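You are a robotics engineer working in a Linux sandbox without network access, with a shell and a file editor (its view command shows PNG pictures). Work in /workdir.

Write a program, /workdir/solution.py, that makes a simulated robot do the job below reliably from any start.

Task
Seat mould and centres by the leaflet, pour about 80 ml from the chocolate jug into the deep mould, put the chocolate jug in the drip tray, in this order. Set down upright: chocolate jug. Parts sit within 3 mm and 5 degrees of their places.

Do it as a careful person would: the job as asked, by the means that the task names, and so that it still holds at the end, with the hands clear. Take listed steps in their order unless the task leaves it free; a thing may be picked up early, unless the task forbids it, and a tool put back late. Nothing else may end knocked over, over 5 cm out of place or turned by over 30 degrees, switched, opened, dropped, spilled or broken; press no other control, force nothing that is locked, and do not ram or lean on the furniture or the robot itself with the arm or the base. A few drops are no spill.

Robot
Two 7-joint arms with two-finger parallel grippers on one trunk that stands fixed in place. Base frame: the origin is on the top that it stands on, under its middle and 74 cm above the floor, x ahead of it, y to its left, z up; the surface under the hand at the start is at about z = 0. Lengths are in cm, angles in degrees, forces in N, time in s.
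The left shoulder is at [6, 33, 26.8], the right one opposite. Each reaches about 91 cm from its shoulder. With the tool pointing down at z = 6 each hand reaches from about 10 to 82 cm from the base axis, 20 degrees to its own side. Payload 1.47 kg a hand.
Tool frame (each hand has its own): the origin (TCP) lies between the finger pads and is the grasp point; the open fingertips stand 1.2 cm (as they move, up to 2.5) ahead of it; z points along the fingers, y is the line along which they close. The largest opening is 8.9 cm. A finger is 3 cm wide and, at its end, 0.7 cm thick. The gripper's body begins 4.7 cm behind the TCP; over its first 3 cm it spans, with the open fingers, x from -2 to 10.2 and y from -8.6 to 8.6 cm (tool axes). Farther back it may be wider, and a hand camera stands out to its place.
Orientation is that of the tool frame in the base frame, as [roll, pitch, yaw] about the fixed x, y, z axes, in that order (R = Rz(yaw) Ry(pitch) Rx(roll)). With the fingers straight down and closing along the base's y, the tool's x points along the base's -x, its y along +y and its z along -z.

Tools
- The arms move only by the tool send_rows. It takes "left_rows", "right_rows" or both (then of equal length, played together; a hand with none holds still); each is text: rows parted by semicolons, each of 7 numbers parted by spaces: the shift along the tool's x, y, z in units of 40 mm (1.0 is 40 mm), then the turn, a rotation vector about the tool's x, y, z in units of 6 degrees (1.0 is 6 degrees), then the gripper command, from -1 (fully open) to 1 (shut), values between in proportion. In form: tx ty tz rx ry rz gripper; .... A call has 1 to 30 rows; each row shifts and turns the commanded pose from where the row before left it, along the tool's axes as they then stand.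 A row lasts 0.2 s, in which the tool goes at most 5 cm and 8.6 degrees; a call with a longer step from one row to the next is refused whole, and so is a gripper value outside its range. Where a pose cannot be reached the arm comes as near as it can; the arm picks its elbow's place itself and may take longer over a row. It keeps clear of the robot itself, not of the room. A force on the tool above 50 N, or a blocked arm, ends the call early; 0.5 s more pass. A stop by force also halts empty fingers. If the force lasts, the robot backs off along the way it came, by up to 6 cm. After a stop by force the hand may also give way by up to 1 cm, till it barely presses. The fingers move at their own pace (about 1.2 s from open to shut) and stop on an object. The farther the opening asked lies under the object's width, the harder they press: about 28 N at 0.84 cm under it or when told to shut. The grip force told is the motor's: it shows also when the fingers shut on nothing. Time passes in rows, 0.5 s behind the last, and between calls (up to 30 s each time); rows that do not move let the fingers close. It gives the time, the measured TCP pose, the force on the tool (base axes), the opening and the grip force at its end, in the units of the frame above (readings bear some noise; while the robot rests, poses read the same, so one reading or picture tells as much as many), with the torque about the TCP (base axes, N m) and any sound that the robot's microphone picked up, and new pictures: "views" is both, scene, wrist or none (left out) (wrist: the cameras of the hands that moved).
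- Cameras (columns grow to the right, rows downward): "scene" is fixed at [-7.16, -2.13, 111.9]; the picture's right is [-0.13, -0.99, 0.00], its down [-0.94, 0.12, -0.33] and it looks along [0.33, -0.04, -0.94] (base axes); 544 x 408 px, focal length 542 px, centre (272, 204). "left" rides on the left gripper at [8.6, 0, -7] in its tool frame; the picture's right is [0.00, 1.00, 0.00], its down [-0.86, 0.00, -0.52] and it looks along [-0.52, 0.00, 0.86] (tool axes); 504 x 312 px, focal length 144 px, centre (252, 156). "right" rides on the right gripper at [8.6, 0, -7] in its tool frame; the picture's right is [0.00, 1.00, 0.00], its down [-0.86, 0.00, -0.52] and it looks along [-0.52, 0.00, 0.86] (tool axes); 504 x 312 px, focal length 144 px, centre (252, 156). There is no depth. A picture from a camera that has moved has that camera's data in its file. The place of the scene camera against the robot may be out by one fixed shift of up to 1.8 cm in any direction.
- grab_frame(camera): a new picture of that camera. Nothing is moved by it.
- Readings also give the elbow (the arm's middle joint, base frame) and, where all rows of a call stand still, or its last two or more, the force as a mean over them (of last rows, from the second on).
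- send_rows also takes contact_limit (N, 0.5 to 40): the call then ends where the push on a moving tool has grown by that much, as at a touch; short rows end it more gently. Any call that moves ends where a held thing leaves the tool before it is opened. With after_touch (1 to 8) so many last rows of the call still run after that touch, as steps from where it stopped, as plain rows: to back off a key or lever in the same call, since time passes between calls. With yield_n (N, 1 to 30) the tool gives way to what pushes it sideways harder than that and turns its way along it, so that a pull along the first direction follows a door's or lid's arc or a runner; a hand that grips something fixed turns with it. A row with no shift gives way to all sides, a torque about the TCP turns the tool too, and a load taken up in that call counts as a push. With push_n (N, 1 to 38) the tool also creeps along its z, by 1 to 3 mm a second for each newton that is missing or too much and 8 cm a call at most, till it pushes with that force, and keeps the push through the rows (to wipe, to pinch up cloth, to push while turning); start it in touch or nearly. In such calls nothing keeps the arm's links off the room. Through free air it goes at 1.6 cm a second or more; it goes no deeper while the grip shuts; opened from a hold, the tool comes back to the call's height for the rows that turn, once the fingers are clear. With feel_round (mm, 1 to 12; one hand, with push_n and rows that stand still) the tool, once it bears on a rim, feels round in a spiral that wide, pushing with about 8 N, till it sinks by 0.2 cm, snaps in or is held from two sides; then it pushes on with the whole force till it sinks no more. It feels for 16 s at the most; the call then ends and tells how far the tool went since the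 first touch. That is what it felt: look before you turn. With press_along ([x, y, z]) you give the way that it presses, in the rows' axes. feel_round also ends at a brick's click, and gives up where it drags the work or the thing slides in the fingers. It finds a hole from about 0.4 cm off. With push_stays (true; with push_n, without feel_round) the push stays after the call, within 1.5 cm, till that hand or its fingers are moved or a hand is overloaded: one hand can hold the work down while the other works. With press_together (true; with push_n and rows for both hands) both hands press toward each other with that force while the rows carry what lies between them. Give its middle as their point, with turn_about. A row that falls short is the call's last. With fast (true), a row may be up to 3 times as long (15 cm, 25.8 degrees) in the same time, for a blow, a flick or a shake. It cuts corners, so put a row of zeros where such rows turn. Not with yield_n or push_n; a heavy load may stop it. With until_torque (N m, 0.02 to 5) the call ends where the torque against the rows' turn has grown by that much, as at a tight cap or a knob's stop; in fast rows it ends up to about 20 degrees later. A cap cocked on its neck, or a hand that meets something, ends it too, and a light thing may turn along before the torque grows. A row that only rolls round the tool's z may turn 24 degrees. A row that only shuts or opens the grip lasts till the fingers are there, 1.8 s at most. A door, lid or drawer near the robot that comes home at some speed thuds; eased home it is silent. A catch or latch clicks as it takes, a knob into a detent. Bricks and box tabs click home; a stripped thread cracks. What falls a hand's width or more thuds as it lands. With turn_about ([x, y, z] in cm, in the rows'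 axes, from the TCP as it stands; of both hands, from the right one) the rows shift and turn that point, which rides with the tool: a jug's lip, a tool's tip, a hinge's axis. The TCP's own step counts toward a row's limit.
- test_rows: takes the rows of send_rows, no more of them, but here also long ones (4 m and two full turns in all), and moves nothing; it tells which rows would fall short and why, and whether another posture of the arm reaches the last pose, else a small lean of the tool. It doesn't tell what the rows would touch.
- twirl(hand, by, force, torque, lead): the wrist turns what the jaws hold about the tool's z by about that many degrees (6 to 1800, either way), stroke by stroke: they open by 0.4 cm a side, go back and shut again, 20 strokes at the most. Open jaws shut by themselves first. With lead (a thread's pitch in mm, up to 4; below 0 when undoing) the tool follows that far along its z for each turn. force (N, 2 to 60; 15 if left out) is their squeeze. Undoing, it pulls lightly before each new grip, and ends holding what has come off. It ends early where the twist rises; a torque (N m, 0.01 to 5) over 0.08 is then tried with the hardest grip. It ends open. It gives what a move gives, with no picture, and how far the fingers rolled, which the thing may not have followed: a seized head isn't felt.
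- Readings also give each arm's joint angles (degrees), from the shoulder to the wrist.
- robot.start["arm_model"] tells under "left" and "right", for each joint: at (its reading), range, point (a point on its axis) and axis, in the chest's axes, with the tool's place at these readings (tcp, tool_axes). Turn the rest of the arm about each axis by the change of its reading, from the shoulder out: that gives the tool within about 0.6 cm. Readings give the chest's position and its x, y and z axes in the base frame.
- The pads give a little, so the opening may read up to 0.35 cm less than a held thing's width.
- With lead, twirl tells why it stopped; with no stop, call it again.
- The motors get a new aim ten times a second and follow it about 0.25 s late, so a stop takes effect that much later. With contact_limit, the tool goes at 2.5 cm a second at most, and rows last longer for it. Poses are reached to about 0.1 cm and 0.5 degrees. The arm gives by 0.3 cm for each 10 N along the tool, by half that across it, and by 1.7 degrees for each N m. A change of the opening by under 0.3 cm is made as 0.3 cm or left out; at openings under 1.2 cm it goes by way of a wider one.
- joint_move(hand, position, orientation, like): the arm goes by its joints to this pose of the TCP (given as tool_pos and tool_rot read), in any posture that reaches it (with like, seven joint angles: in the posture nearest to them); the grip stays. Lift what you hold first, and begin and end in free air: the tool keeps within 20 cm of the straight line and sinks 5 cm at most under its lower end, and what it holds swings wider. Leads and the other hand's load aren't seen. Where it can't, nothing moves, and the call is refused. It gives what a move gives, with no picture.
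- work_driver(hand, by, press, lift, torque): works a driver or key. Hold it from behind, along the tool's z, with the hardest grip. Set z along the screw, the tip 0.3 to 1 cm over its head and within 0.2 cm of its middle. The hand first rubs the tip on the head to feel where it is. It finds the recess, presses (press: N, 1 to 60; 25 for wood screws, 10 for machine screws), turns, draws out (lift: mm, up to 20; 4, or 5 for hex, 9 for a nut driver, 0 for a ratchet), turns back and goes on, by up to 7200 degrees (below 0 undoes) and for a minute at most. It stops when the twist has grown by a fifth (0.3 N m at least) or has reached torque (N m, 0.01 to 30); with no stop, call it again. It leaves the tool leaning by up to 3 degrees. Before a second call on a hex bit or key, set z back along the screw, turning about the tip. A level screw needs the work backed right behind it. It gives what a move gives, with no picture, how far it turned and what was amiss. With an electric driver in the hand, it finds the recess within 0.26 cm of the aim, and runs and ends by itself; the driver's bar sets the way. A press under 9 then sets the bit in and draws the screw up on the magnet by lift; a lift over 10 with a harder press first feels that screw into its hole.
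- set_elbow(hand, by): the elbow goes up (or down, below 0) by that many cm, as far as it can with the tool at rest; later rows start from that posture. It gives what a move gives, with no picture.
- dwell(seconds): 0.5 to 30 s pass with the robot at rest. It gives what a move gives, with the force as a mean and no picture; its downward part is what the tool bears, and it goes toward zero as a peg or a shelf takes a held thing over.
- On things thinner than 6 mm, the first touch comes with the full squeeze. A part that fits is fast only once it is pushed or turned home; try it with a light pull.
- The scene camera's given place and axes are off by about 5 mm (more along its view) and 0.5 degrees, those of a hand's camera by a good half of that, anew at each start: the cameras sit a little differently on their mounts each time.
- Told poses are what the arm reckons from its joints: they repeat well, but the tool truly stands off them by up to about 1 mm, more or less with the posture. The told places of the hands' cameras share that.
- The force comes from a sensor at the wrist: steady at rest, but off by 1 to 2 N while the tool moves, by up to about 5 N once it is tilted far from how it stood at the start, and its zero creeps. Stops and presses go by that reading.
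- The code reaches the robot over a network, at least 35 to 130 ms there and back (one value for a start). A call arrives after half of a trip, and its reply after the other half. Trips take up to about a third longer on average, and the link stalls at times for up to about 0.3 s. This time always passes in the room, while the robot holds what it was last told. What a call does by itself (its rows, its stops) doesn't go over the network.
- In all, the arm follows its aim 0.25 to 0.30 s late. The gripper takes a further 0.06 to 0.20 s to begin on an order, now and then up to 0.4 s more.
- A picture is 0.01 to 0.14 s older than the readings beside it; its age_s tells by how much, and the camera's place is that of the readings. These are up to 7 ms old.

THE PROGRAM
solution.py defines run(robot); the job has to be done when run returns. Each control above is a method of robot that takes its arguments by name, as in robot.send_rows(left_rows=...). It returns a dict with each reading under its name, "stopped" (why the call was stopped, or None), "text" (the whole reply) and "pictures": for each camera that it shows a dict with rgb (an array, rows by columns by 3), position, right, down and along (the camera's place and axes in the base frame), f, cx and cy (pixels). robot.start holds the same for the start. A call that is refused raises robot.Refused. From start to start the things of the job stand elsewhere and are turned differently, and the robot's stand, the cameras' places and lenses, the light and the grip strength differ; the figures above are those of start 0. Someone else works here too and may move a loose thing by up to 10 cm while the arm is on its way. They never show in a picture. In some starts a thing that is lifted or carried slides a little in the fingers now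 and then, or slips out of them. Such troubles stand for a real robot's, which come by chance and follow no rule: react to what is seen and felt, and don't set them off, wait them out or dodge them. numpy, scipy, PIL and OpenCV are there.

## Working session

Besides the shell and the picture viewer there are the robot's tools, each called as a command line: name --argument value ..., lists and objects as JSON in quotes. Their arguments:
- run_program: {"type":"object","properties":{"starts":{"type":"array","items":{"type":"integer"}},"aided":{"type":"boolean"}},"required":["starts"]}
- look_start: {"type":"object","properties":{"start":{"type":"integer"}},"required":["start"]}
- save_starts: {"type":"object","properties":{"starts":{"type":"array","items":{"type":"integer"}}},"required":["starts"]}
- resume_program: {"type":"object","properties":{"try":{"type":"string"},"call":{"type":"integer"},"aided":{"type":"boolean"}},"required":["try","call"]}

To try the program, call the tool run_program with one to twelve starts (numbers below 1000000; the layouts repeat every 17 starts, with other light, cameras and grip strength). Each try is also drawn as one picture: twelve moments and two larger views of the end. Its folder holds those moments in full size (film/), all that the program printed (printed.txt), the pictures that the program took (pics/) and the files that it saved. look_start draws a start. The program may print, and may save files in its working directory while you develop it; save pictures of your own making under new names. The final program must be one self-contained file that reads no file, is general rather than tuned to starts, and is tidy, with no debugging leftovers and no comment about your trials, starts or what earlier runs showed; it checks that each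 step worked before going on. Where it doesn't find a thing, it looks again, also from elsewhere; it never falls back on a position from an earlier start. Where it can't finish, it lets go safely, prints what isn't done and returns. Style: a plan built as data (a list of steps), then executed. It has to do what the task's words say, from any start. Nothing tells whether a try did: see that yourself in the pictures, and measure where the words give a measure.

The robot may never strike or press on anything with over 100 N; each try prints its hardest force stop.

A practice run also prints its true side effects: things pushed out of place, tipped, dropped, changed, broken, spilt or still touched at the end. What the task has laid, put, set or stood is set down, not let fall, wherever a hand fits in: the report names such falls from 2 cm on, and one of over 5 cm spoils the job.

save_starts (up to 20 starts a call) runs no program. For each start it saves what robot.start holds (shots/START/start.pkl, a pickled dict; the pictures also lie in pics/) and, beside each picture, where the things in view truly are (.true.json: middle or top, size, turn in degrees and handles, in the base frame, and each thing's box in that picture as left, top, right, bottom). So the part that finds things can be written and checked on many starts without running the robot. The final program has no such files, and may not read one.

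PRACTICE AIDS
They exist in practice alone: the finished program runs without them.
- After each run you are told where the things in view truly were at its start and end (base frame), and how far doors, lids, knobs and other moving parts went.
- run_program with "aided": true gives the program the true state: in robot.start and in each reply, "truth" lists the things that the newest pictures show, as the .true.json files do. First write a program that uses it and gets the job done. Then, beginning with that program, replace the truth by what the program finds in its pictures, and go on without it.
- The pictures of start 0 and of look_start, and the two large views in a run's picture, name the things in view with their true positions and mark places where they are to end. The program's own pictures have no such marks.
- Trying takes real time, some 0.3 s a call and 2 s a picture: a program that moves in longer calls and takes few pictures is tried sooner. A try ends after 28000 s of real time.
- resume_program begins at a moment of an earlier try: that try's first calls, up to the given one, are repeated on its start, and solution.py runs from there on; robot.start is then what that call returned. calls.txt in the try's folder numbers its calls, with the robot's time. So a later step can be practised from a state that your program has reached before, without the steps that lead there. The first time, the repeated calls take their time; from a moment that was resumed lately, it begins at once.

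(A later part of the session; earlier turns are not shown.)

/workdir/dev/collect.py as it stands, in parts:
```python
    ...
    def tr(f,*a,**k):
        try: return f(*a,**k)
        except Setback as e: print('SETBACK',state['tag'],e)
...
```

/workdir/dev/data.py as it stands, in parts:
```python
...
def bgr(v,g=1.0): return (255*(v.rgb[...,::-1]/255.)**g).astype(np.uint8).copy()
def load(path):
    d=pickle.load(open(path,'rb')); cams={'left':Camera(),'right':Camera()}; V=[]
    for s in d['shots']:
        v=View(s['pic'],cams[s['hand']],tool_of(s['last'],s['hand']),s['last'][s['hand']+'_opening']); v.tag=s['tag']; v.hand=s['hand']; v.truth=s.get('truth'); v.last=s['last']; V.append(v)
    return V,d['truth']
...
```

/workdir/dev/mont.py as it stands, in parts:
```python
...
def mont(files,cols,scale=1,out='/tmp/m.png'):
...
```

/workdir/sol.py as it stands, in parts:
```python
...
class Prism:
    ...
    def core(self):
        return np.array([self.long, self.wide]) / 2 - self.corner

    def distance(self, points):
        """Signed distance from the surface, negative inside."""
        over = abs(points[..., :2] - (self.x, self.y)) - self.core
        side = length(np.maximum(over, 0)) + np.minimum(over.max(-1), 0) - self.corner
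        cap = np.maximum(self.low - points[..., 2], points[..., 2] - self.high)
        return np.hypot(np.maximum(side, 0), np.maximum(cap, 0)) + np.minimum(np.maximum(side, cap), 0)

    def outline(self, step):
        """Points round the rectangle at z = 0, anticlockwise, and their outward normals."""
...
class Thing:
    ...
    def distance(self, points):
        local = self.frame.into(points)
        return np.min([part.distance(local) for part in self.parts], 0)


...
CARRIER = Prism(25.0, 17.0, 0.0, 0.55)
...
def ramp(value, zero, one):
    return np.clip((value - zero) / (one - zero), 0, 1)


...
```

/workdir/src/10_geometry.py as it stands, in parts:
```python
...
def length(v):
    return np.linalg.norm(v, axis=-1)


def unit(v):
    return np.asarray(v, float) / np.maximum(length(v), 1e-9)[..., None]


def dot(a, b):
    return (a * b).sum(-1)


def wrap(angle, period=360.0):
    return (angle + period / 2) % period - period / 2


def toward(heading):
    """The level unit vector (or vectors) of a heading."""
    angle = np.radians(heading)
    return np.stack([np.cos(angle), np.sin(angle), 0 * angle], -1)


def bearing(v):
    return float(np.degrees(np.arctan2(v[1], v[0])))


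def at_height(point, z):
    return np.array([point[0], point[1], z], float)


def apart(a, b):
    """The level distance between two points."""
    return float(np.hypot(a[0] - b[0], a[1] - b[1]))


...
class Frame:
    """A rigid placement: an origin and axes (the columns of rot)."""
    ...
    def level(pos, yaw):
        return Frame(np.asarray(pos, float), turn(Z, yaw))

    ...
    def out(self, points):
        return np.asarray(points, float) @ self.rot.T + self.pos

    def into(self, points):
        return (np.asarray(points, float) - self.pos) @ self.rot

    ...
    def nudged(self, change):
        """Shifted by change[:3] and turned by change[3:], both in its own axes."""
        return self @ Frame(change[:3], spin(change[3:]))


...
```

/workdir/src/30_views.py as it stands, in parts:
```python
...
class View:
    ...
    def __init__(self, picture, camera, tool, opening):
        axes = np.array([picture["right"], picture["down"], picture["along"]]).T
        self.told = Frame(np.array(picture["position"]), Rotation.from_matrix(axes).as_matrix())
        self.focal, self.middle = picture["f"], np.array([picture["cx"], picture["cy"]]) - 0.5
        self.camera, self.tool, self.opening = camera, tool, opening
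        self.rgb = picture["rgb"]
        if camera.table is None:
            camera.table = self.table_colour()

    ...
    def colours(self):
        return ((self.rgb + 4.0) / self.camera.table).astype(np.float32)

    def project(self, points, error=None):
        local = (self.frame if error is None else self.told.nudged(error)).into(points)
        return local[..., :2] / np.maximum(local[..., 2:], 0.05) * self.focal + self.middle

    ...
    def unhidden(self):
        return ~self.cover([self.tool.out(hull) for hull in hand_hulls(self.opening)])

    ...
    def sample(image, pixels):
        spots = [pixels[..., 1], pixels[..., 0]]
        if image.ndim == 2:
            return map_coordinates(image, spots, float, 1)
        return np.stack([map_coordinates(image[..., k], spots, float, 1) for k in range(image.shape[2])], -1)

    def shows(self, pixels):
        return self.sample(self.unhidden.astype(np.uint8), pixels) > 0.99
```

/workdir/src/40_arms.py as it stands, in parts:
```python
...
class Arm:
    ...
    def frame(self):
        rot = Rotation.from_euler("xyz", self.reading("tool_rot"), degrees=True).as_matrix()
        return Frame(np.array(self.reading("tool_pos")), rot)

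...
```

```bash
cd /workdir && cat src/40_arms.py; cat dev/data.py dev/collect.py dev/mont.py; cat build.sh py
```

```text
# ---------------------------------------------------------------- the arms

TRAVEL_ROOM = 1.0
MOST_EFFORT = 3.0
BRISK, STEADY, GENTLE, CREEP = (3.2, 7.0), (2.0, 6.0), (1.0, 3.0), (0.3, 1.5)


def as_path(poses):
    """Poses as the lines (x, y, z, heading, pitch) of an array."""
    path = np.array([[*pose.pos, pose.heading, pose.pitch] for pose in poses])
    path[:, 3] = np.unwrap(path[:, 3], period=360)
    return path


def paced(path, pace):
    """The poses along a path in equal steps of at most pace = (cm, degrees), without its start."""
    steps = np.diff(path, axis=0)
    marks = np.cumsum([0, *np.maximum(length(steps[:, :3]) / pace[0], length(steps[:, 3:]) / pace[1]) + 1e-6])
    stops = np.linspace(0, marks[-1], int(marks[-1]) + 2)[1:]
    lines = np.stack([np.interp(stops, marks, column) for column in path.T], 1)
    return [Pose(line[:3], *line[3:]) for line in lines]


def frames_of(poses):
    return [pose.frame for pose in poses]


def detours(start, goal):
    """Lists of poses by which to go from one pose to another: directly, then up, across and down."""
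    yield [start, goal]
    top = max(start.pos[2], goal.pos[2])
    for height in [top] + [height for height in (10, 15, 23, 37) if height > top + 1]:
        up, down = ([replace(pose, pos=at_height(pose.pos, height))] * (height > pose.pos[2] + 0.5)
                    for pose in (start, goal))
        if up or down:
            yield [start, *up, *down, goal]


class Arm:
    """One arm with its hand and camera."""

    def __init__(self, rig, hand):
        self.rig, self.hand = rig, hand
        self.model = Kinematics(rig.robot.start, hand)
        self.camera = Camera()
        self.asked = FULL_OPENING
        self.held, self.hold = None, None
        self.home = Pose(self.model.shoulder * Y + (48, 0, 37), 0.0, 10.0)

    # What the arm knows

    def reading(self, name):
        return self.rig.readings[f"{self.hand}_{name}"]

    @property
    def frame(self):
        rot = Rotation.from_euler("xyz", self.reading("tool_rot"), degrees=True).as_matrix()
        return Frame(np.array(self.reading("tool_pos")), rot)

    @property
    def pose(self):
        return Pose.of(self.frame)

    @property
    def posture(self):
        return np.array(self.reading("joint angles"))

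    def azimuth(self, point):
        return bearing(point - self.model.shoulder)

    def twist(self, pose):
        return wrap(pose.heading - self.azimuth(pose.pos))

    # What it could do

    def room(self, frames, opening=None, touching=()):
        """The least gap round the hand: as it is, with what it holds, or else empty at that opening."""
        spheres = hand_spheres(self.asked if opening is None else opening)
        if self.held and opening is None:
            load = self.hold.out(np.concatenate([part.skin(0.8) for part in self.held.parts]))
            spheres = np.concatenate([spheres, np.pad(load, ((0, 0), (0, 1)))])
        points = np.array([frame.out(spheres[:, :3]) for frame in frames])
        return (self.rig.gaps(points, (self.held, *touching)) - spheres[:, 3]).min()

    def link_room(self, postures):
        return self.rig.gaps(self.model.links(postures), (self.held,)).min(-1) - LINK_RADIUS

    def easiest(self, pose, near=None):
        """The easiest posture for a pose that keeps the arm clear, and its effort: infinite if there is none."""
        postures = self.model.postures(pose.frame)
        efforts = self.model.strain(postures)
        postures, efforts = postures[efforts < MOST_EFFORT], efforts[efforts < MOST_EFFORT]
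        if not len(postures):
            return None, np.inf
        room = self.link_room(postures)
        efforts = np.where(room > 0.5, efforts + ramp(room, 3.0, 0.5), np.inf)
        best = (efforts + (0 if near is None else (abs(postures - near).max(1) / 200) ** 2)).argmin()
        return postures[best], efforts[best]

    def effort(self, *poses):
        """How awkward the worst of some poses is for this arm."""
        worst = 0.0
        for pose in poses:
            worst = max(worst, self.easiest(pose)[1]) if worst < np.inf else worst
        return worst

    def can_follow(self, poses, posture=None):
        """Whether rows through these poses keep the joints off their ends and the arm off everything."""
        postures = self.model.track(self.posture if posture is None else posture, frames_of(poses))
        return (self.model.slack(postures).min() > 4 and abs(np.diff(postures, axis=0)).max(initial=0) < 30
                and self.model.strain(postures).max() < MOST_EFFORT + 2 and self.link_room(postures).min() > 0)

    def can_swing(self, a, b, needed):
        """Whether the arm keeps clear and the tool near its straight way between two postures."""
        postures = np.linspace(a, b, int(abs(a - b).max() / 2) + 3)
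        frames = self.model.tools(postures)
        places = np.array([frame.pos for frame in frames])
        stray = length(places - np.linspace(places[0], places[-1], len(places))).max()
        return (stray < 17 and places[:, 2].min() > places[[0, -1], 2].min() - 4
                and self.link_room(postures).min() > min(0.0, self.link_room(a[None])[0] - 0.1)
                and self.room(frames) >= min(needed, self.room([frames[0], frames[-1]]) - 0.1))

    # Moving in rows

    def rows(self, poses):
        frames = [self.frame] + frames_of(poses)
        steps = [a.inverse() @ b for a, b in zip(frames, frames[1:])]
        return [[*step.pos / 4, *Rotation.from_matrix(step.rot).as_rotvec(degrees=True) / 6] for step in steps]

    def send(self, rows, **options):
        grip = 1 - 2 * self.asked / FULL_OPENING
        text = "; ".join(" ".join(f"{value:.5f}" for value in (*row, grip)) for row in rows)
        return self.rig.call("send_rows", **{f"{self.hand}_rows": text}, **options)["stopped"]

    def play(self, poses, **options):
        """Goes through poses, one a row, and returns why it stopped early, if it did."""
        for first in range(0, len(poses), 29):
            stopped = self.send(self.rows(poses[first:first + 29]) + [[0] * 6], **options)
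            if stopped:
                return stopped
        return None

    def confirm(self, goal, stopped):
        if stopped or length(self.frame.pos - goal.pos) > 1.0:
            raise Setback(f"the {self.hand} arm did not get through: {stopped or 'it fell short'}")

    def follow(self, path, pace):
        poses = paced(path, pace)
        self.confirm(poses[-1], self.play(poses))

    def line(self, goal, pace=STEADY):
        self.follow(as_path([self.pose, goal]), pace)

    def rise(self, by, pace=STEADY):
        self.line(self.pose.raised(by), pace)

    def feel(self, goal, limit, pace=CREEP):
        """Goes straight toward a pose until it meets that force; returns whether it did."""
        return bool(self.play(paced(as_path([self.pose, goal]), pace), contact_limit=limit))

    def sweep(self, start, goal, bend):
        """The path between two poses: straight at bend 0, round the shoulder at bend 1."""
        shoulder = self.model.shoulder
        azimuth = np.linspace(self.azimuth(start.pos), self.azimuth(goal.pos), 25)
        radius = np.linspace(apart(start.pos, shoulder), apart(goal.pos, shoulder), 25)
        points = np.linspace(start.pos, goal.pos, 25)
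        points[:, :2] += bend * (shoulder + radius[:, None] * toward(azimuth) - points)[:, :2]
        heading = azimuth + np.linspace(self.twist(start), self.twist(goal), 25)
        return np.column_stack([points, heading, np.linspace(start.pitch, goal.pitch, 25)])

    def carry(self, goal, pace=STEADY):
        """Goes to a pose in rows, which keep a load level, by the lowest way that is clear."""
        needed = min(TRAVEL_ROOM, self.room([self.frame, goal.frame]) - 0.05)
        for stops, bend in itertools.product(detours(self.pose, goal), (0, 1, 2, -1)):
            legs = [self.sweep(a, b, bend) for a, b in zip(stops, stops[1:])]
            poses = paced(np.concatenate(legs), (1.2, 5.0))
            if self.room(frames_of(poses)) >= needed and self.can_follow(poses):
                for leg in legs:
                    self.follow(leg, pace)
                return
        raise Blocked(f"the {self.hand} arm finds no clear way to {np.round(goal.pos)}")

    # Moving by the joints

    def swing(self, goal, posture):
        orientation = Rotation.from_matrix(goal.frame.rot).as_euler("xyz", degrees=True)
        reply = self.rig.call("joint_move", hand=self.hand, position=goal.pos.tolist(),
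                              orientation=orientation.tolist(), like=posture.tolist())
        self.confirm(goal, reply["stopped"])

    def travel(self, goal):
        """Goes to a pose by its joints, into an easy posture, by the lowest way that is clear."""
        self.rig.give_way_to(self)
        start = self.pose
        halfway = Pose(self.sweep(start, goal, 1)[12, :3], *self.sweep(start, goal, 1)[12, 3:])
        ways = list(detours(start, goal))
        ways += [[start, replace(halfway, pos=at_height(halfway.pos, z)), goal] for z in (15, 25, 37)]
        ways += [[*way, goal] for way in detours(start, self.home)]
        for stops in ways:
            postures = [self.posture]
            for stop in stops[1:]:
                posture, effort = self.easiest(stop, postures[-1])
                if effort == np.inf or not self.can_swing(postures[-1], posture, TRAVEL_ROOM):
                    break
                postures.append(posture)
            else:
                for stop, posture in zip(stops[1:], postures[1:]):
                    self.swing(stop, posture)
                return
        raise Blocked(f"the {self.hand} arm finds no clear way to {np.round(goal.pos)}")

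    def ease(self):
        """Lets an elbow that has drifted go back to its easy place, with the tool all but at rest."""
        pose, posture = self.pose, self.posture
        postures = self.model.postures(pose.frame)
        postures = postures[abs(postures - posture).max(1, initial=0) < 35]
        if len(postures):
            best = postures[self.model.strain(postures).argmin()]
            if self.model.strain(posture) > self.model.strain(best) + 0.3 and self.can_swing(posture, best, 0.5):
                self.swing(pose, best)

    # The hand and its camera

    def grip(self, opening):
        self.asked = opening
        self.send([[0] * 6])

    def take(self, thing):
        """Notes that a thing now rides with the hand."""
        self.held, self.hold = thing, self.frame.inverse() @ thing.frame

    def let_go(self, opening):
        if self.held:
            self.held.frame = self.frame @ self.hold
        self.held = None
        self.grip(opening)

    def look(self):
        picture = self.rig.call("grab_frame", camera=self.hand)["pictures"][self.hand]
        return View(picture, self.camera, self.frame, self.reading("opening"))

    def observe(self, point, distance, heading=None, pitch=10.0):
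        """Looks at a point from about that distance, heading and pitch; at pitch 10 straight from above."""
        heading = self.azimuth(point) if heading is None else heading
        options = []
        for farther, turned, tipped in itertools.product((0, 6, 14), range(-180, 180, 20), (0, -15, 15, 30)):
            pose = pose_with(CAMERA_PLACE + (distance + farther) * SIGHT_LINE, point, heading + turned, pitch + tipped)
            options.append((farther / 3 + abs(turned) / 40 + abs(tipped) / 10, pose))
        poses = (pose for _, pose in sorted(options, key=lambda option: option[0])
                 if self.room([pose.frame]) > TRAVEL_ROOM + 0.5 and self.effort(pose) < 1.6)
        for pose in itertools.islice(poses, 6):
            with suppress(Blocked):
                self.travel(pose)
                return self.look()
        raise Blocked(f"the {self.hand} hand cannot look at {np.round(point)}")


class Rig:
    """The robot, its latest readings and the things round it."""

    def __init__(self, robot):
        self.robot, self.readings = robot, dict(robot.start)
        self.arms = [Arm(self, "left"), Arm(self, "right")]
        self.active = None
        self.things = []
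        self.fixtures = [Thing("trunk", Frame.level(np.zeros(3), 0), TRUNK)]
        self.fixtures += [Thing("arm base", Frame.level(at_height(arm.model.shoulder, 0), 0), ARM_BASE)
                          for arm in self.arms]

    def call(self, control, **arguments):
        try:
            reply = getattr(self.robot, control)(**arguments)
        except self.robot.Refused as refusal:
            raise Blocked(f"{control} was refused: {refusal}") from None
        self.readings.update(reply)
        return reply

    def gaps(self, points, touching=()):
        """How far points are from the table, the fixtures and all things but those that may be touched."""
        gaps = np.full(points.shape[:-1], np.inf) if TABLE in touching else points[..., 2]
        low, high = points.reshape(-1, 3).min(0), points.reshape(-1, 3).max(0)
        for thing in self.things + self.fixtures:
            near = length(thing.frame.pos - np.clip(thing.frame.pos, low, high)) < thing.radius + 10
            if near and thing not in touching:
                gaps = np.minimum(gaps, thing.distance(points))
        return gaps

    def nearest_arm(self, point):
        """The arm for which a place is handiest."""
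        return min(self.arms, key=lambda arm: abs(apart(point, arm.model.shoulder) - 45) - 8 * (arm is self.active))

    def give_way_to(self, arm):
        """Sends the other arm home before this one works."""
        other = self.active
        if other not in (None, arm) and length(other.frame.pos - other.home.pos) > 1:
            other.travel(other.home)
        self.active = arm
import pickle,numpy as np,cv2,json
from sol import *
from mont import mont
np.set_printoptions(suppress=True,precision=2,linewidth=200)
def tool_of(last,h): return Frame(np.array(last[h+'_tool_pos']),Rotation.from_euler('xyz',last[h+'_tool_rot'],degrees=True).as_matrix())
def survey(path):
    d=pickle.load(open(path,'rb')); cams={'left':Camera(),'right':Camera()}
    return [View(s['pic'],cams[s['hand']],tool_of(s['last'],s['hand']),s['last'][s['hand']+'_opening']) for s in d['shots']],d['truth']
def bgr(v,g=1.0): return (255*(v.rgb[...,::-1]/255.)**g).astype(np.uint8).copy()
def load(path):
    d=pickle.load(open(path,'rb')); cams={'left':Camera(),'right':Camera()}; V=[]
    for s in d['shots']:
        v=View(s['pic'],cams[s['hand']],tool_of(s['last'],s['hand']),s['last'][s['hand']+'_opening']); v.tag=s['tag']; v.hand=s['hand']; v.truth=s.get('truth'); v.last=s['last']; V.append(v)
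    return V,d['truth']
def crop(v,P,half,k,g=1.0,pts=(),dots=()):
    c=v.project(np.array(P,float)); M=np.array([[k,0,(half-c[0])*k],[0,k,(half-c[1])*k]])
    im=cv2.warpAffine(bgr(v,g),M,(int(2*half*k),)*2,flags=cv2.INTER_CUBIC)
    cols=[(0,0,255),(0,255,0),(255,0,0),(255,255,0),(255,0,255)]
    for i,p in enumerate([v.project(p) for p in pts]+list(dots)):
        for q in np.asarray(p).reshape(-1,2)@M[:,:2].T+M[:,2]:
            if np.isfinite(q).all() and abs(q).max()<9999: cv2.circle(im,(int(q[0]*16),int(q[1]*16)),16,cols[i%5],-1,cv2.LINE_AA,4)
    return im
def run(robot):
    import pickle, time
    rig=Rig(robot); S=[]; T={}
    L,R=rig.arms
    look0=Arm.look
    state={'tag':'survey'}
    def look(self):
        r=self.rig.call("grab_frame", camera=self.hand); pic=r["pictures"][self.hand]
        for t in r.get('truth',[]): T[(t['name'],tuple(t.get('centre',t.get('top'))))]=t
        S.append(dict(tag=state['tag'],hand=self.hand,pic=pic,truth=r.get('truth'),last={k:v for k,v in rig.readings.items() if k not in('pictures','truth','text','arm_model')}))
        return View(pic, self.camera, self.frame, self.reading("opening"))
    Arm.look=look
    def tr(f,*a,**k):
        try: return f(*a,**k)
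        except Setback as e: print('SETBACK',state['tag'],e)
    t0=time.time()
    try:
        V=[a.look() for a in rig.arms]
        for a in rig.arms: a.swing(a.home,a.easiest(a.home,a.posture)[0]); V.append(a.look())
        for a,s in((L,1),(R,-1)):
            for x,y,h,p in[(46,12,-15,-12),(62,14,-10,30)]:
                a.travel(Pose(np.array([x,s*y,37.]),s*h,p)); V.append(a.look())
        C=Chart(V); table=C.table(); top=table.distance(C.points)<0.01; W={}; walls=list(C.walls(table)); rig.fixtures+=walls
        for n in SIGNS:
            f=spot(n,C,top); pass
            if n=='leaflet': f=f@Frame(np.zeros(3),turn(X,61))
            if n=='mould': f=Frame(f.pos+2*Z,f.rot)
            W[n]=Thing(n,f,PARTS[n]); rig.things.append(W[n])
        cs=[t for t in T.values() if 'centre' in t['name']]
        for t in cs: rig.things.append(Thing(t['name'],Frame.level(t['centre'],0),(CENTRE,)))
        for a in(R,L):
            state['tag']='carrier'; p=W['carrier'].frame.pos
            for tw,d,pi in[(-90,24,10),(0,20,25),(90,24,10)]: tr(a.observe,p,d,a.azimuth(p)+tw,pi)
        state['tag']='leaflet'; f=W['leaflet'].frame
        for uv,d in[((3,13,0),29)]:
            p=f.out(uv); tr(rig.nearest_arm(p).observe,p,d,f.yaw+90,55)
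        for n,d in(('mould',20),('tray',18),('jug',20)):
            state['tag']=n; p=W[n].frame.pos+(4*Z if n=='jug' else 0); a=rig.nearest_arm(p)
            for tw,pi in[(-50,10),(50,25)]: tr(a.observe,p,d,a.azimuth(p)+tw,pi)
            if n=='jug':
                for tw in(60,0,-60): tr(a.observe,p+2*Z,15,a.azimuth(p)+tw,40)
        state['tag']='board'; p=W['board'].frame.pos; a=rig.nearest_arm(p)
        for tw in(-60,60): tr(a.observe,p,26,a.azimuth(p)+tw,10)
        cs.sort(key=lambda t:-t['tilt']); cs=cs[:3]+[t for t in cs[3:] if 'bisc' in t['name']][:2]+cs[-2:]
        for i,t in enumerate(cs):
            p=np.array(t['centre']); a=rig.nearest_arm(p); a.asked=3.4
            state['tag']=f'top {i}'; tr(a.observe,p,17,None,10)
            state['tag']=f'hover {i}'
            me=[x for x in rig.things if np.allclose(x.frame.pos,p)]
            opts=[Pose(p+2.8*Z,a.azimuth(p)+tw) for tw in range(-105,106,15)]
            opts=sorted(opts,key=lambda o:a.effort(o)-min(a.room([o.frame],touching=me),1)*3)
            for g in opts[:2]:
                try:
                    a.travel(g.raised(4)); a.look()
                    if not t['tilt']:
                        state['tag']=f'low {i}'; touch=a.feel(g,2.0,(0.5,2)); a.look(); a.rise(4)
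                    break
                except Setback as e: print('SETBACK',e)
    finally:
        pickle.dump(dict(shots=S,truth=list(T.values())),open('S.pkl','wb'))
        print('t',rig.readings['t'],'real',time.time()-t0)
import sys,cv2,numpy as np
def mont(files,cols,scale=1,out='/tmp/m.png'):
    ims=[cv2.imread(f) if isinstance(f,str) else f for f in files]
    if scale!=1: ims=[cv2.resize(i,None,fx=scale,fy=scale,interpolation=cv2.INTER_CUBIC) for i in ims]
    h=max(i.shape[0] for i in ims); w=max(i.shape[1] for i in ims)
    rows=(len(ims)+cols-1)//cols
    M=np.zeros((rows*h,cols*w,3),np.uint8)
    for k,i in enumerate(ims):
        M[k//cols*h:k//cols*h+i.shape[0],k%cols*w:k%cols*w+i.shape[1]]=i
    cv2.imwrite(out,M)
if __name__=='__main__':
    mont(sys.argv[4:],int(sys.argv[1]),float(sys.argv[2]),sys.argv[3])
#!/bin/bash
cd /workdir
python3 - "$@" <<'P'
import sys,glob
parts=[open(f).read().strip('\n') for f in sorted(glob.glob('src/*.py'))]
open('sol.py','w').write('\n\n\n'.join(parts)+'\n')
parts+=[open(f).read().strip('\n') for f in sys.argv[1:]]
open('solution.py','w').write('\n\n\n'.join(parts)+'\n')
P
python3 -m py_compile solution.py
#!/bin/bash
PYTHONPATH=/workdir/dev:/workdir:$PYTHONPATH exec python3 "$@"
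```

View /workdir/start0/pics/000_scene.png

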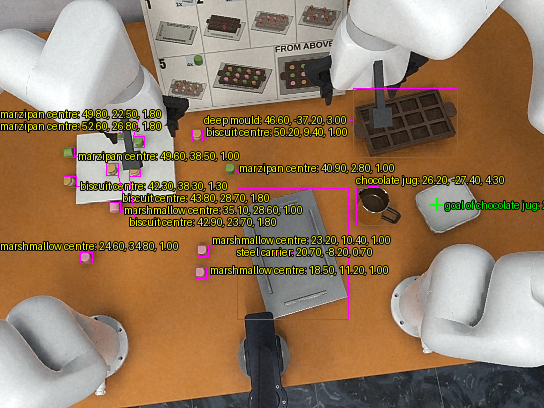

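```bash
cd /workdir && python3 - <<'P'
import re
s=open('src/40_arms.py').read()
s=s.replace("""        up, down = ([replace(pose, pos=at_height(pose.pos, height))] * (height > pose.pos[2] + 0.5)
                    for pose in (start, goal))
        if up or down:
            yield [start, *up, *down, goal]
""","""        raised = [replace(pose, pos=at_height(pose.pos, height)) for pose in (start, goal) if height > pose.pos[2] + 0.5]
        if raised:
            yield [start, *raised, goal]
""")
open('src/40_arms.py','w').write(s)
P
./build.sh dev/collect.py; cat > /tmp/a.py <<'P'
from data import *
V,T=load('runs/013_start205/S.pkl')
for i,v in enumerate(V): print(i,v.tag,v.hand,v.frame.pos, end=' | ')
print()
for t in T: print(t)
P
./py /tmp/a.py | cut -c1-3000
```

```text
0 survey left [29.27  9.86 42.83] | 1 survey right [ 27.2  -15.88  44.95] | 2 survey left [41.5  34.57 46.03] | 3 survey right [ 41.55 -34.69  46.01] | 4 survey left [46.6   6.85 45.41] | 5 survey left [63.89 13.48 47.42] | 6 survey right [46.5  -6.91 45.49] | 7 survey right [ 64.01 -13.55  47.34] | 8 carrier right [27.53 -8.54 24.01] | 9 carrier right [22.46 -7.59 19.34] | 10 carrier right [27.46 -8.4  23.94] | 11 carrier left [27.5  -8.63 24.19] | 12 carrier left [25.13 -3.91 19.43] | 13 carrier left [27.53 -8.51 24.06] | 14 leaflet right [ 45.28 -12.    31.77] | 15 mould right [ 49.1  -34.65  21.96] | 16 mould right [ 45.55 -38.32  21.38] | 17 tray right [ 27.43 -48.09  17.99] | 18 tray right [ 23.73 -50.72  17.4 ] | 19 jug right [ 36.12 -26.06  24.05] | 20 jug right [ 33.73 -30.68  23.36] | 21 jug right [ 33.88 -33.16  18.99] | 22 jug right [ 29.31 -22.7   19.01] | 23 jug right [ 30.94 -20.52  18.99] | 24 board left [29.51 28.48 26.1 ] | 25 board left [29.38 28.49 26.04] | 26 top 0 left [37.44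 43.98 17.78] | 27 hover 0 left [36.18 51.62 14.92] | 28 top 1 left [22.65 33.84 24.83] | 29 top 2 left [27.57 35.21 18.84] | 30 hover 2 left [26.57 43.86 15.7 ] | 31 low 2 left [26.74 43.82 11.52] | 32 top 3 left [32.73 30.96 18.89] | 33 hover 3 left [40.83 28.1  15.67] | 34 low 3 left [40.83 28.08 11.6 ] | 35 top 4 left [31.22 21.51 18.89] | 36 hover 4 left [39.01 17.98 15.61] | 37 low 4 left [39.06 18.12 11.63] | 38 top 5 left [42.69 10.31 17.98] | 39 hover 5 left [50.01  5.97 14.91] | 40 low 5 left [50.08  5.96 10.84] | 41 top 6 left [26.1  15.92 18.81] | 42 hover 6 left [31.19  8.91 15.58] | 43 low 6 left [31.09  8.95 11.66] | 
{'name': 'steel carrier', 'centre': [27.9, -8.6, 0.7], 'size': [25.0, 17.0, 1.4], 'yaw': 170.0, 'tilt': 0, 'foot_top_z': [0.0, 1.4]}
{'name': 'deep mould', 'centre': [48.8, -34.0, 3.0], 'size': [23.8, 12.0, 1.9], 'yaw': -89.0, 'tilt': 0, 'foot_top_z': [2.0, 3.9]}
{'name': 'marshmallow centre', 'centre': [22.6, 33.9, 1.8], 'size': [2.1, 2.0, 2.0], 'yaw': -74.0, 'tilt': 0, 'foot_top_z': [0.8, 2.8]}
{'name': 'biscuit centre', 'centre': [27.6, 35.3, 1.8], 'size': [2.1, 2.0, 2.0], 'yaw': -74.0, 'tilt': 0, 'foot_top_z': [0.8, 2.8]}
{'name': 'marzipan centre', 'centre': [34.6, 43.0, 1.0], 'size': [2.1, 2.0, 2.0], 'yaw': 10.0, 'tilt': 90, 'foot_top_z': [-0.2, 2.3]}
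{'name': 'biscuit centre', 'centre': [32.7, 31.0, 1.8], 'size': [2.1, 2.0, 2.0], 'yaw': -95.0, 'tilt': 0, 'foot_top_z': [0.8, 2.8]}
{'name': 'marzipan centre', 'centre': [60.2, 20.2, 1.0], 'size': [2.1, 2.0, 2.0], 'yaw': 32.0, 'tilt': 0, 'foot_top_z': [0.0, 2.0]}
{'name': 'marshmallow centre', 'centre': [24.1, 28.9, 1.8], 'size': [2.1, 2.0, 2.0], 'yaw': -74.0, 'tilt': 0, 'foot_top_z': [0.8, 2.8]}
{'name': 'marshmallow centre', 'centre': [25.5, 23.9, 1.8], 'size': [2.1, 2.0, 2.0], 'yaw': -74.0, 'tilt': 0, 'foot_top_z': [0.8, 2.8]}
{'name': 'marzipan centre', 'centre': [36.7, 27.7, 1.8], 'size': [2.1, 2.0, 2.0], 'yaw': 47.0, 'tilt': 0, 'foot_top_z': [0.8, 2.8]}
{'name': 'biscuit centre', 'centre': [31.2, 21.6, 1.8], 'size': [2.1, 2.0, 2.0], 'yaw': 42.0, 'tilt': 0, 'foot_top_z': [0.8, 2.8]}
{'name': 'marzipan centre', 'centre': [46.3, -1.0, 1.0], 'size': [2.1, 2.0, 2.0], 'yaw': -177.0, 'tilt': 0, 'foot_top_z': [0.0, 2.0]}
{'name': 'biscuit centre', 'centre': [42.7, 10.5, 1.0], 'size': [2.1, 2.0, 2.0], 'yaw': 117.0, 'tilt': 0, 'foot_top_z': [0.0, 2.0]}
{'name': 'marshmallow centre', 'centre': [26.2, 16.0, 1.8], 'size': [2.1, 2.0, 2.0], 'yaw': 142.0, 'tilt': 0, 'foot_top_z': [0.8, 2.8]}
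{'name': 'chocolate jug', 'centre': [35.2, -27.1, 4.3], 'size': [9.2, 5.7, 8.5], 'yaw': -128.0, 'tilt': 0, 'foot_top_z': [0.0, 8.5]}
{'name': 'drip tray', 'top': [27.5, -47.9, 0.4], 'size': [11.4, 9.4], 'yaw': -114.0}
```

run_program --starts '[226,229]' --aided true

```text
start 226: the program ran to its end; ended at 146 s after 105 calls; force stops 0; side effects: none; picture: runs/016_start226/film.png
truly, at the start (base frame, cm): steel carrier middle [48.0, -14.9, 0.7], turned -15.0 degrees; deep mould middle [71.7, 12.5, 3.0], turned -1.0 degrees; marshmallow centre middle [11.2, 12.2, 1.0], turned -32.0 degrees; biscuit centre middle [19.0, 12.5, 1.0], turned -99.0 degrees; marzipan centre middle [1.0, 9.1, 1.0], turned 63.0 degrees; biscuit centre middle [16.9, -2.0, 1.8], turned -2.0 degrees; marzipan centre middle [19.6, 3.6, 1.8], turned 24.0 degrees; marshmallow centre middle [16.7, -7.1, 1.8], turned -2.0 degrees; marshmallow centre middle [23.3, -9.6, 1.8], turned -55.0 degrees; marzipan centre middle [31.8, 9.6, 1.0], turned -4.0 degrees; biscuit centre middle [22.1, -2.1, 1.8], turned -2.0 degrees; marzipan centre middle [26.1, 4.6, 1.8], turned 164.0 degrees; biscuit centre middle [26.6, -4.6, 1.8], turned -106.0 degrees; marshmallow centre middle [28.1, -10.7, 1.8], turned 136.0 degrees; chocolate jug middle [67.4, -2.4, 4.3], turned -94.0 degrees; drip tray top [87.8, -7.8, 0.4], turned 17.0 degrees
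truly, at the end (base frame, cm): steel carrier middle [48.0, -14.9, 0.7], turned -15.0 degrees; deep mould middle [71.7, 12.5, 3.0], turned -1.0 degrees; marshmallow centre middle [11.2, 12.2, 1.0], turned -32.0 degrees; biscuit centre middle [19.0, 12.5, 1.0], turned -99.0 degrees; marzipan centre middle [1.0, 9.1, 1.0], turned 63.0 degrees; biscuit centre middle [16.9, -2.0, 1.8], turned -2.0 degrees; marzipan centre middle [19.6, 3.6, 1.8], turned 24.0 degrees; marshmallow centre middle [16.7, -7.1, 1.8], turned -2.0 degrees; marshmallow centre middle [23.3, -9.6, 1.8], turned -55.0 degrees; marzipan centre middle [31.8, 9.6, 1.0], turned -4.0 degrees; biscuit centre middle [22.1, -2.1, 1.8], turned -2.0 degrees; marzipan centre middle [26.1, 4.6, 1.8], turned 164.0 degrees; biscuit centre middle [26.6, -4.6, 1.8], turned -106.0 degrees; marshmallow centre middle [28.1, -10.7, 1.8], turned 136.0 degrees; chocolate jug middle [67.4, -2.4, 4.3], turned -94.0 degrees; white board middle [19.5, -2.0, 0.4], turned -2.0 degrees
SETBACK the right arm finds no clear way to [1. 9. 8.]
SETBACK the right arm finds no clear way to [1. 9. 8.]
t 146.4 real 133.50393772125244

start 229: the program ran to its end; ended at 140 s after 105 calls; force stops 0; side effects: none; picture: runs/016_start229/film.png
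truly, at the start (base frame, cm): steel carrier middle [50.8, -1.1, 0.7], turned -110.0 degrees; deep mould middle [79.9, 11.4, 3.0], turned -5.0 degrees; marshmallow centre middle [8.8, -3.0, 1.3], turned -146.0 degrees; biscuit centre middle [7.2, 13.6, 1.0], turned 143.0 degrees; marzipan centre middle [13.0, 17.8, 1.0], turned 89.0 degrees; biscuit centre middle [17.1, 4.4, 1.8], turned -28.0 degrees; marzipan centre middle [24.2, 25.0, 1.0], turned 109.0 degrees; marshmallow centre middle [17.5, -12.7, 1.0], turned 77.0 degrees; marshmallow centre middle [23.6, -0.2, 1.8], turned 0.0 degrees; marzipan centre middle [21.4, 17.2, 1.0], turned -101.0 degrees; biscuit centre middle [21.0, 4.7, 1.8], turned -86.0 degrees; marzipan centre middle [28.9, 7.8, 1.8], turned 46.0 degrees; biscuit centre middle [33.8, 9.9, 1.0], turned 33.0 degrees; marshmallow centre middle [29.1, -10.7, 1.0], turned 99.0 degrees; chocolate jug middle [70.6, -6.1, 4.3], turned 108.0 degrees; drip tray top [90.9, -11.1, 0.4], turned 29.0 degrees
truly, at the end (base frame, cm): steel carrier middle [50.8, -1.1, 0.7], turned -110.0 degrees; deep mould middle [79.9, 11.4, 3.0], turned -5.0 degrees; marshmallow centre middle [8.8, -3.0, 1.3], turned -146.0 degrees; biscuit centre middle [7.2, 13.6, 1.0], turned 143.0 degrees; marzipan centre middle [13.0, 17.8, 1.0], turned 89.0 degrees; biscuit centre middle [17.1, 4.4, 1.8], turned -28.0 degrees; marzipan centre middle [24.2, 25.0, 1.0], turned 109.0 degrees; marshmallow centre middle [17.5, -12.7, 1.0], turned 77.0 degrees; marshmallow centre middle [23.6, -0.2, 1.8], turned 0.0 degrees; marzipan centre middle [21.4, 17.2, 1.0], turned -101.0 degrees; biscuit centre middle [21.0, 4.7, 1.8], turned -86.0 degrees; marzipan centre middle [28.9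, 7.8, 1.8], turned 46.0 degrees; biscuit centre middle [33.8, 9.9, 1.0], turned 33.0 degrees; marshmallow centre middle [29.1, -10.7, 1.0], turned 99.0 degrees; chocolate jug middle [70.6, -6.1, 4.3], turned 108.0 degrees; drip tray top [90.9, -11.1, 0.4], turned 29.0 degrees
SETBACK joint_move was refused: it found no way there; nothing moved
SETBACK joint_move was refused: it found no way there; nothing moved
t 139.9 real 128.5110456943512
```

```bash
cd /workdir && cat > /tmp/a.py <<'P'
from data import *
V,T=load('runs/013_start205/S.pkl')
t=T[0]; f=Frame.level([*t['centre'][:2],0],t['yaw'])
ims=[bgr(V[i]) for i in (8,9,10,12)]
mont(ims,2,1.8,'/tmp/m.png')
P
./py /tmp/a.py
```

```text
(no output)
```

View /tmp/m.png

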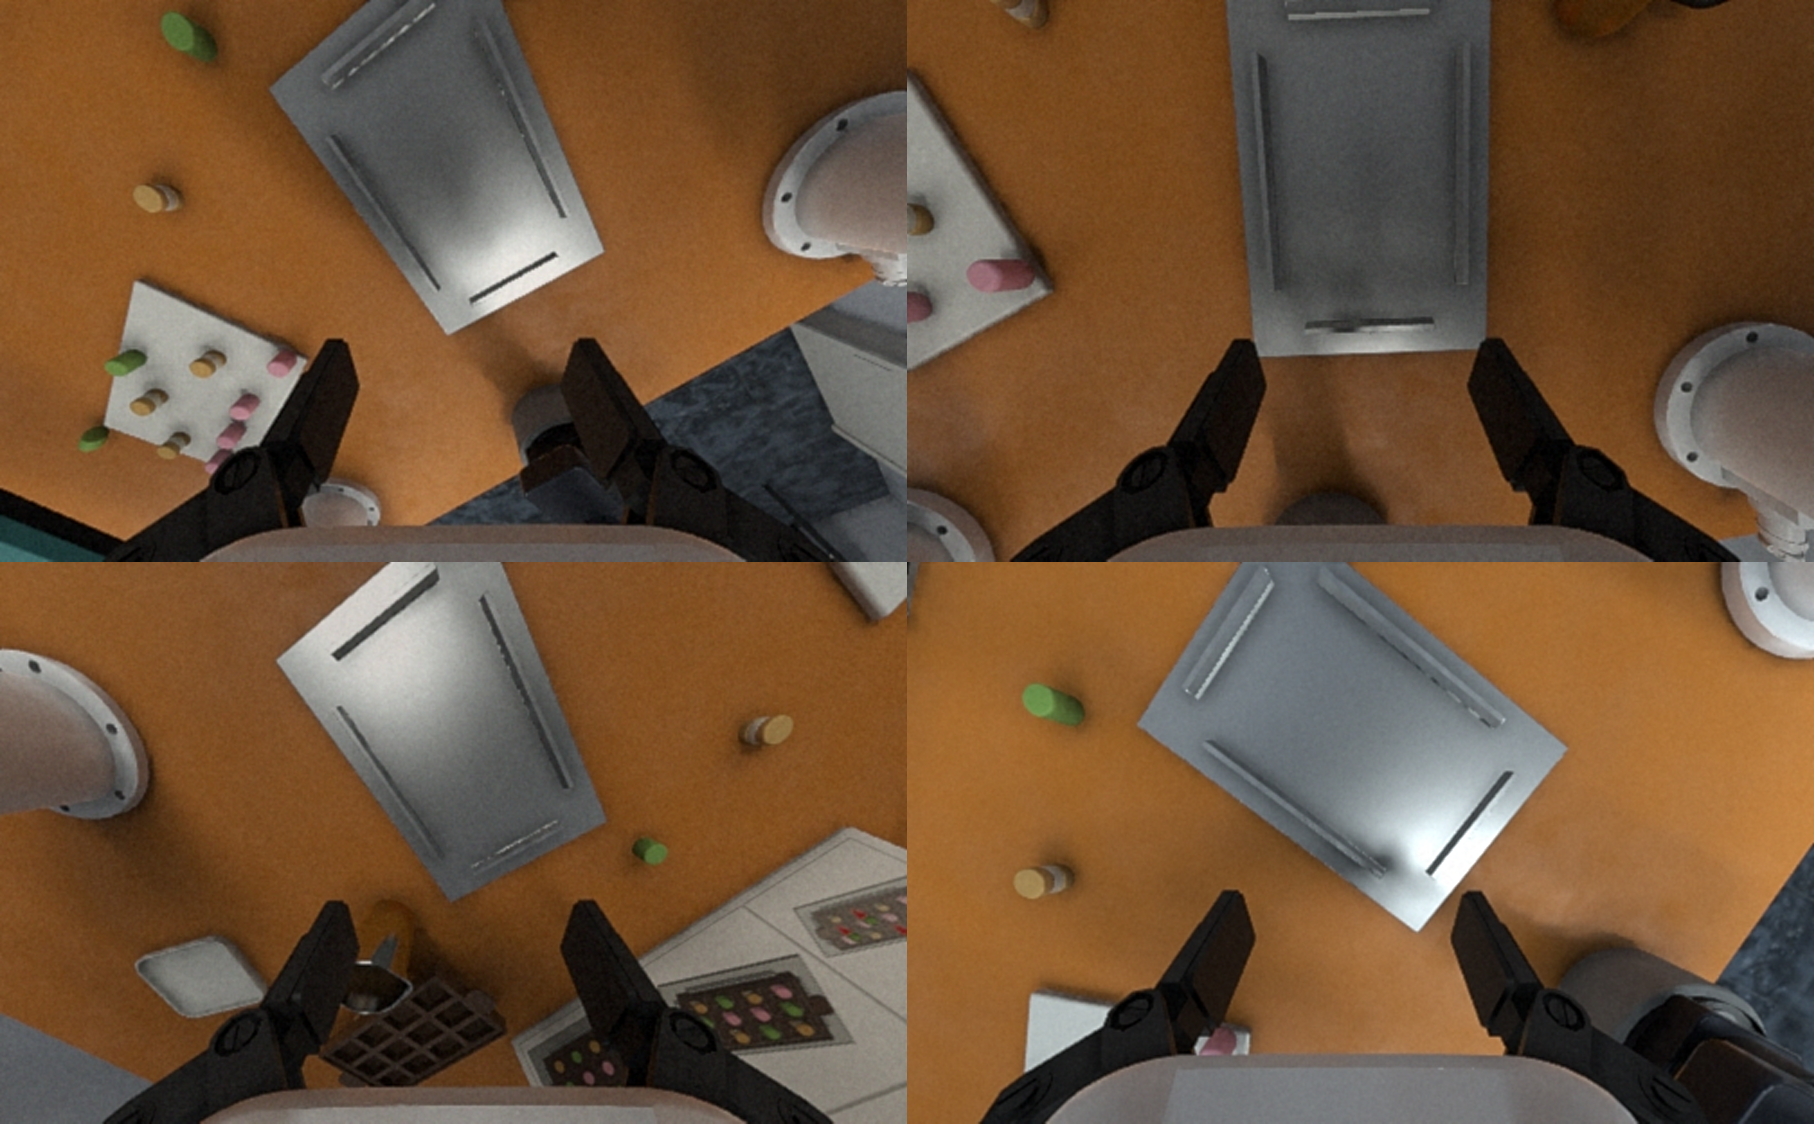

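```bash
cd /workdir && cat > src/34_fitting.py <<'P'
# ---------------------------------------------------------------- measuring things

LEVEL, SLIDING, FREE = (0, 1, 5), (0, 1), range(6)
CAMERA_DOUBT = np.array([0.3, 0.3, 0.4, 0.35, 0.35, 0.35])
POSE_DOUBT = np.array([0.04, 0.04, 0.04, 0.04, 0.04, 0.04])


def rim(prism, height, step=0.4):
    """Points round a prism at a height and the edge's direction there, with the outside on its right."""
    points, normals = prism.outline(step)
    return points + height * Z, np.cross(Z, normals)


def silhouette(prism, eye, step=0.4, creases=False):
    """The outer edges of a prism as seen from an eye; with creases also the rest of the face that is turned to it."""
    points, normals = prism.outline(step)
    facing, along = dot(eye - points, normals) > 0, np.cross(Z, normals)
    edges = []
    for height, way, open_face in ((prism.high, 1, eye[2] > prism.high), (prism.low, -1, eye[2] < prism.low)):
        shown = (facing != open_face) | (creases and open_face)
        edges.append((points[shown] + height * Z, along[shown] * (way if open_face else -way)))
    if not prism.core.any() and facing.any():
        heights = np.arange(prism.low + step / 2, prism.high, step)[:, None] * Z
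        spread = np.degrees(np.arccos(prism.corner / apart(eye, (0, 0))))
        edges += [(prism.corner * toward(bearing(eye) + way * spread) + heights, np.tile(way * Z, (len(heights), 1)))
                  for way in (1, -1)]
    return joined(edges)


def joined(edges):
    return tuple(np.concatenate(part) for part in zip(*edges))


def in_sight(points, eye, screens):
    """Which points are not behind one of some things."""
    rays = points[:, None] + unit(eye - points)[:, None] * np.arange(0.4, 12, 0.4)[:, None]
    return np.all([np.ones(len(points), bool)] + [thing.distance(rays).min(1) > 0.1 for thing in screens], 0)


@dataclass(frozen=True)
class Shape:
    """What is fitted: edges(eye) in a thing's own axes, across which cue(colours) falls by at least `contrast`."""

    edges: object
    cue: object
    contrast: float


class Trace:
    """The edge points of a shape and where, within some pixels of the expected place, one view shows them."""

    def __init__(self, view, shape, frame, reach, screens=()):
        points, directions = shape.edges(frame.into(view.frame.pos))
        pixels = view.project(frame.out(points))
        along = unit(view.project(frame.out(points + 0.05 * directions)) - pixels)
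        normals = along @ [[0, 1], [-1, 0]]
        shown = view.shows(pixels + 2 * normals) & view.shows(pixels - 2 * normals)
        shown &= in_sight(frame.out(points), view.frame.pos, screens)
        self.view, self.points, self.normals = view, points[shown], normals[shown]
        offsets = np.arange(-reach - 1.5, reach + 1.6, 0.5)
        lines = pixels[shown, None] + offsets[:, None] * self.normals[:, None]
        image = view.filtered(shape.cue)
        profile = np.mean([view.sample(image, lines + side * along[shown, None]) for side in (-1, 0, 1)], 0)
        fall = profile[:, :-4] - profile[:, 4:]
        fall = (fall if fall.ndim == 2 else length(fall)) * view.shows(lines[:, 2:-2])
        peak = (fall * np.exp(-(offsets[2:-2] / reach) ** 2 / 2))[:, 1:-1].argmax(1) + 1
        before, top, after = (fall[np.arange(len(peak)), peak + i] for i in (-1, 0, 1))
        between = np.clip((after - before) / np.maximum(4 * top - 2 * before - 2 * after, 1e-6), -1, 1)
        self.found = pixels[shown] + (offsets[peak + 2] + between / 2)[:, None] * self.normals
        self.weights = ramp(top, shape.contrast / 2, shape.contrast)

    def misses(self, frame, error=None):
        return dot(self.view.project(frame.out(self.points), error) - self.found, self.normals)


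@dataclass(frozen=True)
class Fit:
    """A measured frame, the share of the edges in sight that bear it out, and how many those are."""

    frame: Frame
    support: float
    count: int

    @staticmethod
    def of(frame, traces):
        hits = np.concatenate([trace.weights * ramp(abs(trace.misses(frame)), 1.4, 0.7) for trace in traces])
        return Fit(frame, hits.sum() / max(len(hits), 1), len(hits))


def softened(misses, scale):
    """Residuals whose squares grow ever more slowly beyond a scale, so that stray edges count little."""
    return np.sign(misses) * scale * np.sqrt(np.log1p((misses / scale) ** 2))


def fit(shape, frame, views, free=LEVEL, reaches=(6, 3, 2), screens=(), stiffness=(1, 1, 1, 0.1, 0.1, 0.1)):
    """Shifts and turns a frame, in those of its six ways that are free, until a shape's edges lie on the pictures'."""
    ways = np.eye(6)[list(free)]
    for reach in reaches:
        traces = [Trace(view, shape, frame, reach, screens) for view in views]

        def residuals(change):
            moved = frame.nudged(change @ ways)
            return np.concatenate([*(trace.weights * softened(trace.misses(moved), reach / 4) for trace in traces),
                                   change @ ways * stiffness])

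        frame = frame.nudged(least_squares(residuals, np.zeros(len(ways)), method="lm", xtol=1e-3).x @ ways)
    return Fit.of(frame, traces)


def calibrate(shape, frame, views):
    """Finds a camera's mounting error from views of one level thing; each may be off as the arm's pose may be."""
    camera, ways = views[0].camera, np.eye(6)[list(LEVEL)]
    for reach in (8, 4, 2):
        traces = [Trace(view, shape, frame, reach) for view in views]

        def residuals(values):
            moved, error, slips = frame.nudged(values[:3] @ ways), values[3:9], values[9:].reshape(-1, 6)
            misses = [trace.weights * softened(trace.misses(moved, error + slip * POSE_DOUBT), reach / 4) / 0.5
                      for trace, slip in zip(traces, slips)]
            return np.concatenate([*misses, error / CAMERA_DOUBT, slips.ravel()])

        values = least_squares(residuals, np.r_[0, 0, 0, camera.error, np.zeros(6 * len(views))], method="lm").x
        frame, camera.error = frame.nudged(values[:3] @ ways), values[3:9]
    return Fit.of(frame, traces)


def greyness(colours):
    return colours[..., 2] - colours[..., 0]


CARRIER_SHAPE = Shape(lambda eye: rim(CARRIER, CARRIER.high, 0.8), greyness, 0.3)
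P
python3 - <<'P'
s=open('/workdir/src/30_views.py').read()
s=s.replace("""        self.rgb = picture["rgb"]
""","""        self.rgb, self.images = picture["rgb"], {}
""")
s=s.replace("""    def project(self, points, error=None):""","""    def filtered(self, cue):
        if cue not in self.images:
            self.images[cue] = cue(self.colours)
        return self.images[cue]

    def project(self, points, error=None):""")
s=s.replace("""        return self.sample(self.unhidden.astype(np.uint8), pixels) > 0.99""","""        return self.sample(self.unhidden.view(np.uint8), pixels) > 0.99""")
open('/workdir/src/30_views.py','w').write(s)
P
./build.sh dev/collect.py; cat >> dev/data.py <<'P'
import glob,time
RUNS=['runs/012_start204']+sorted(glob.glob('runs/013_start*'))+sorted(glob.glob('runs/016_start*'))
def tru(T,n): return [t for t in T if n in t['name']]
def tframe(t,z=0): return Frame.level([*t.get('centre',t.get('top'))[:2],z],t['yaw'])
def calibrated(path):
    V,T=load(path+'/S.pkl'); f=tframe(tru(T,'carrier')[0])
    for h in('left','right'):
        vs=[v for v in V if v.hand==h and v.tag=='carrier']
        if vs: calibrate(CARRIER_SHAPE,f,vs)
    return V,T
P
cat > /tmp/a.py <<'P'
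from data import *
E=[]
for r in RUNS:
    V,T=load(r+'/S.pkl'); f=tframe(tru(T,'carrier')[0])
    for h in('left','right'):
        vs=[v for v in V if v.hand==h and v.tag=='carrier']
        if not vs: continue
        t0=time.time(); F=calibrate(CARRIER_SHAPE,f.nudged(np.array([.4,-.4,0,0,0,2])),vs); dt=time.time()-t0
        e=vs[0].camera.error; E.append(e)
        rms=[]
        for v in vs:
            g=fit(CARRIER_SHAPE,F.frame,[v],FREE); tr=Trace(v,CARRIER_SHAPE,g.frame,2); rms.append(np.median(abs(tr.misses(g.frame)))*1.48)
        print(r[-3:],h[0],len(vs),'err',e,'d',(F.frame.pos-f.pos)[:2],round(wrap(F.frame.yaw-f.yaw),2),round(F.support,2),F.count,np.array(rms),round(dt,2))
print(np.mean(E,0),np.std(E,0))
P
./py /tmp/a.py
```

```text
204 l 3 err [-0.18  0.23  0.47 -0.09  0.08 -0.12] d [0.04 0.03] -0.08 1.0 259 [0.12 0.13 0.1 ] 0.1
204 r 3 err [0.07 0.12 0.04 0.01 0.03 0.09] d [0.03 0.09] -0.15 1.0 285 [0.11 0.18 0.11] 0.09
205 l 3 err [ 0.2   0.03  0.13  0.12  0.31 -0.04] d [ 0.05 -0.07] 0.18 1.0 275 [0.16 0.12 0.16] 0.13
205 r 3 err [-0.33 -0.25  0.42  0.13  0.21  0.05] d [-0.03 -0.03] 0.4 1.0 246 [0.11 0.13 0.14] 0.14
206 l 3 err [ 0.13 -0.18  0.56  0.27 -0.09 -0.24] d [-0.02 -0.08] 0.8 1.0 301 [0.15 0.12 0.14] 0.15
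206 r 3 err [-0.02  0.2  -0.23  0.33 -0.23 -0.08] d [ 0.02 -0.06] 0.4 1.0 264 [0.15 0.15 0.16] 0.11
207 l 3 err [-0.09  0.29 -0.08 -0.01  0.1   0.01] d [ 0.03 -0.01] -0.37 1.0 267 [0.14 0.16 0.11] 0.15
207 r 3 err [-0.05 -0.13 -0.15  0.05  0.32  0.13] d [ 0.05 -0.01] 0.01 1.0 289 [0.11 0.12 0.12] 0.14
209 l 3 err [-0.18  0.18  0.44 -0.08  0.18 -0.07] d [0.05 0.11] 0.55 1.0 273 [0.11 0.13 0.09] 0.14
209 r 3 err [ 0.17  0.06 -0.23 -0.11 -0.25  0.02] d [-0.02  0.1 ] 0.59 1.0 277 [0.12 0.17 0.09] 0.13
212 l 3 err [ 0.25  0.16 -0.75  0.66 -0.02  0.09] d [-0.16 -0.06] -0.57 1.0 284 [0.21 0.18 0.23] 0.14
212 r 3 err [ 0.01  0.18  0.47 -0.03 -0.02 -0.14] d [ 0.05 -0.03] -0.6 0.99 270 [0.2  0.09 0.18] 0.18
214 l 3 err [ 0.15 -0.01 -0.28  0.15  0.06 -0.15] d [ 0.03 -0.06] 0.61 1.0 274 [0.11 0.17 0.09] 0.14
214 r 3 err [-0.38  0.1  -0.39  0.29 -0.26 -0.06] d [-0.02  0.02] 0.23 1.0 280 [0.09 0.09 0.1 ] 0.13
226 l 3 err [ 0.13  0.11  0.16  0.03  0.17 -0.01] d [0.07 0.09] 0.31 1.0 274 [0.09 0.1  0.11] 0.13
226 r 3 err [ 0.3  -0.03 -0.57  0.11  0.27  0.07] d [0.03 0.11] 0.35 1.0 272 [0.12 0.19 0.11] 0.15
229 l 3 err [ 0.22  0.18 -0.17  0.23  0.12  0.16] d [-0.03  0.01] -0.55 1.0 272 [0.09 0.14 0.1 ] 0.14
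229 r 3 err [-0.32 -0.08 -0.22 -0.22 -0.15 -0.23] d [-0.02 -0.  ] -0.02 1.0 277 [0.18 0.11 0.18] 0.15
[ 0.    0.06 -0.02  0.1   0.05 -0.03] [0.21 0.15 0.37 0.2  0.18 0.11]
```

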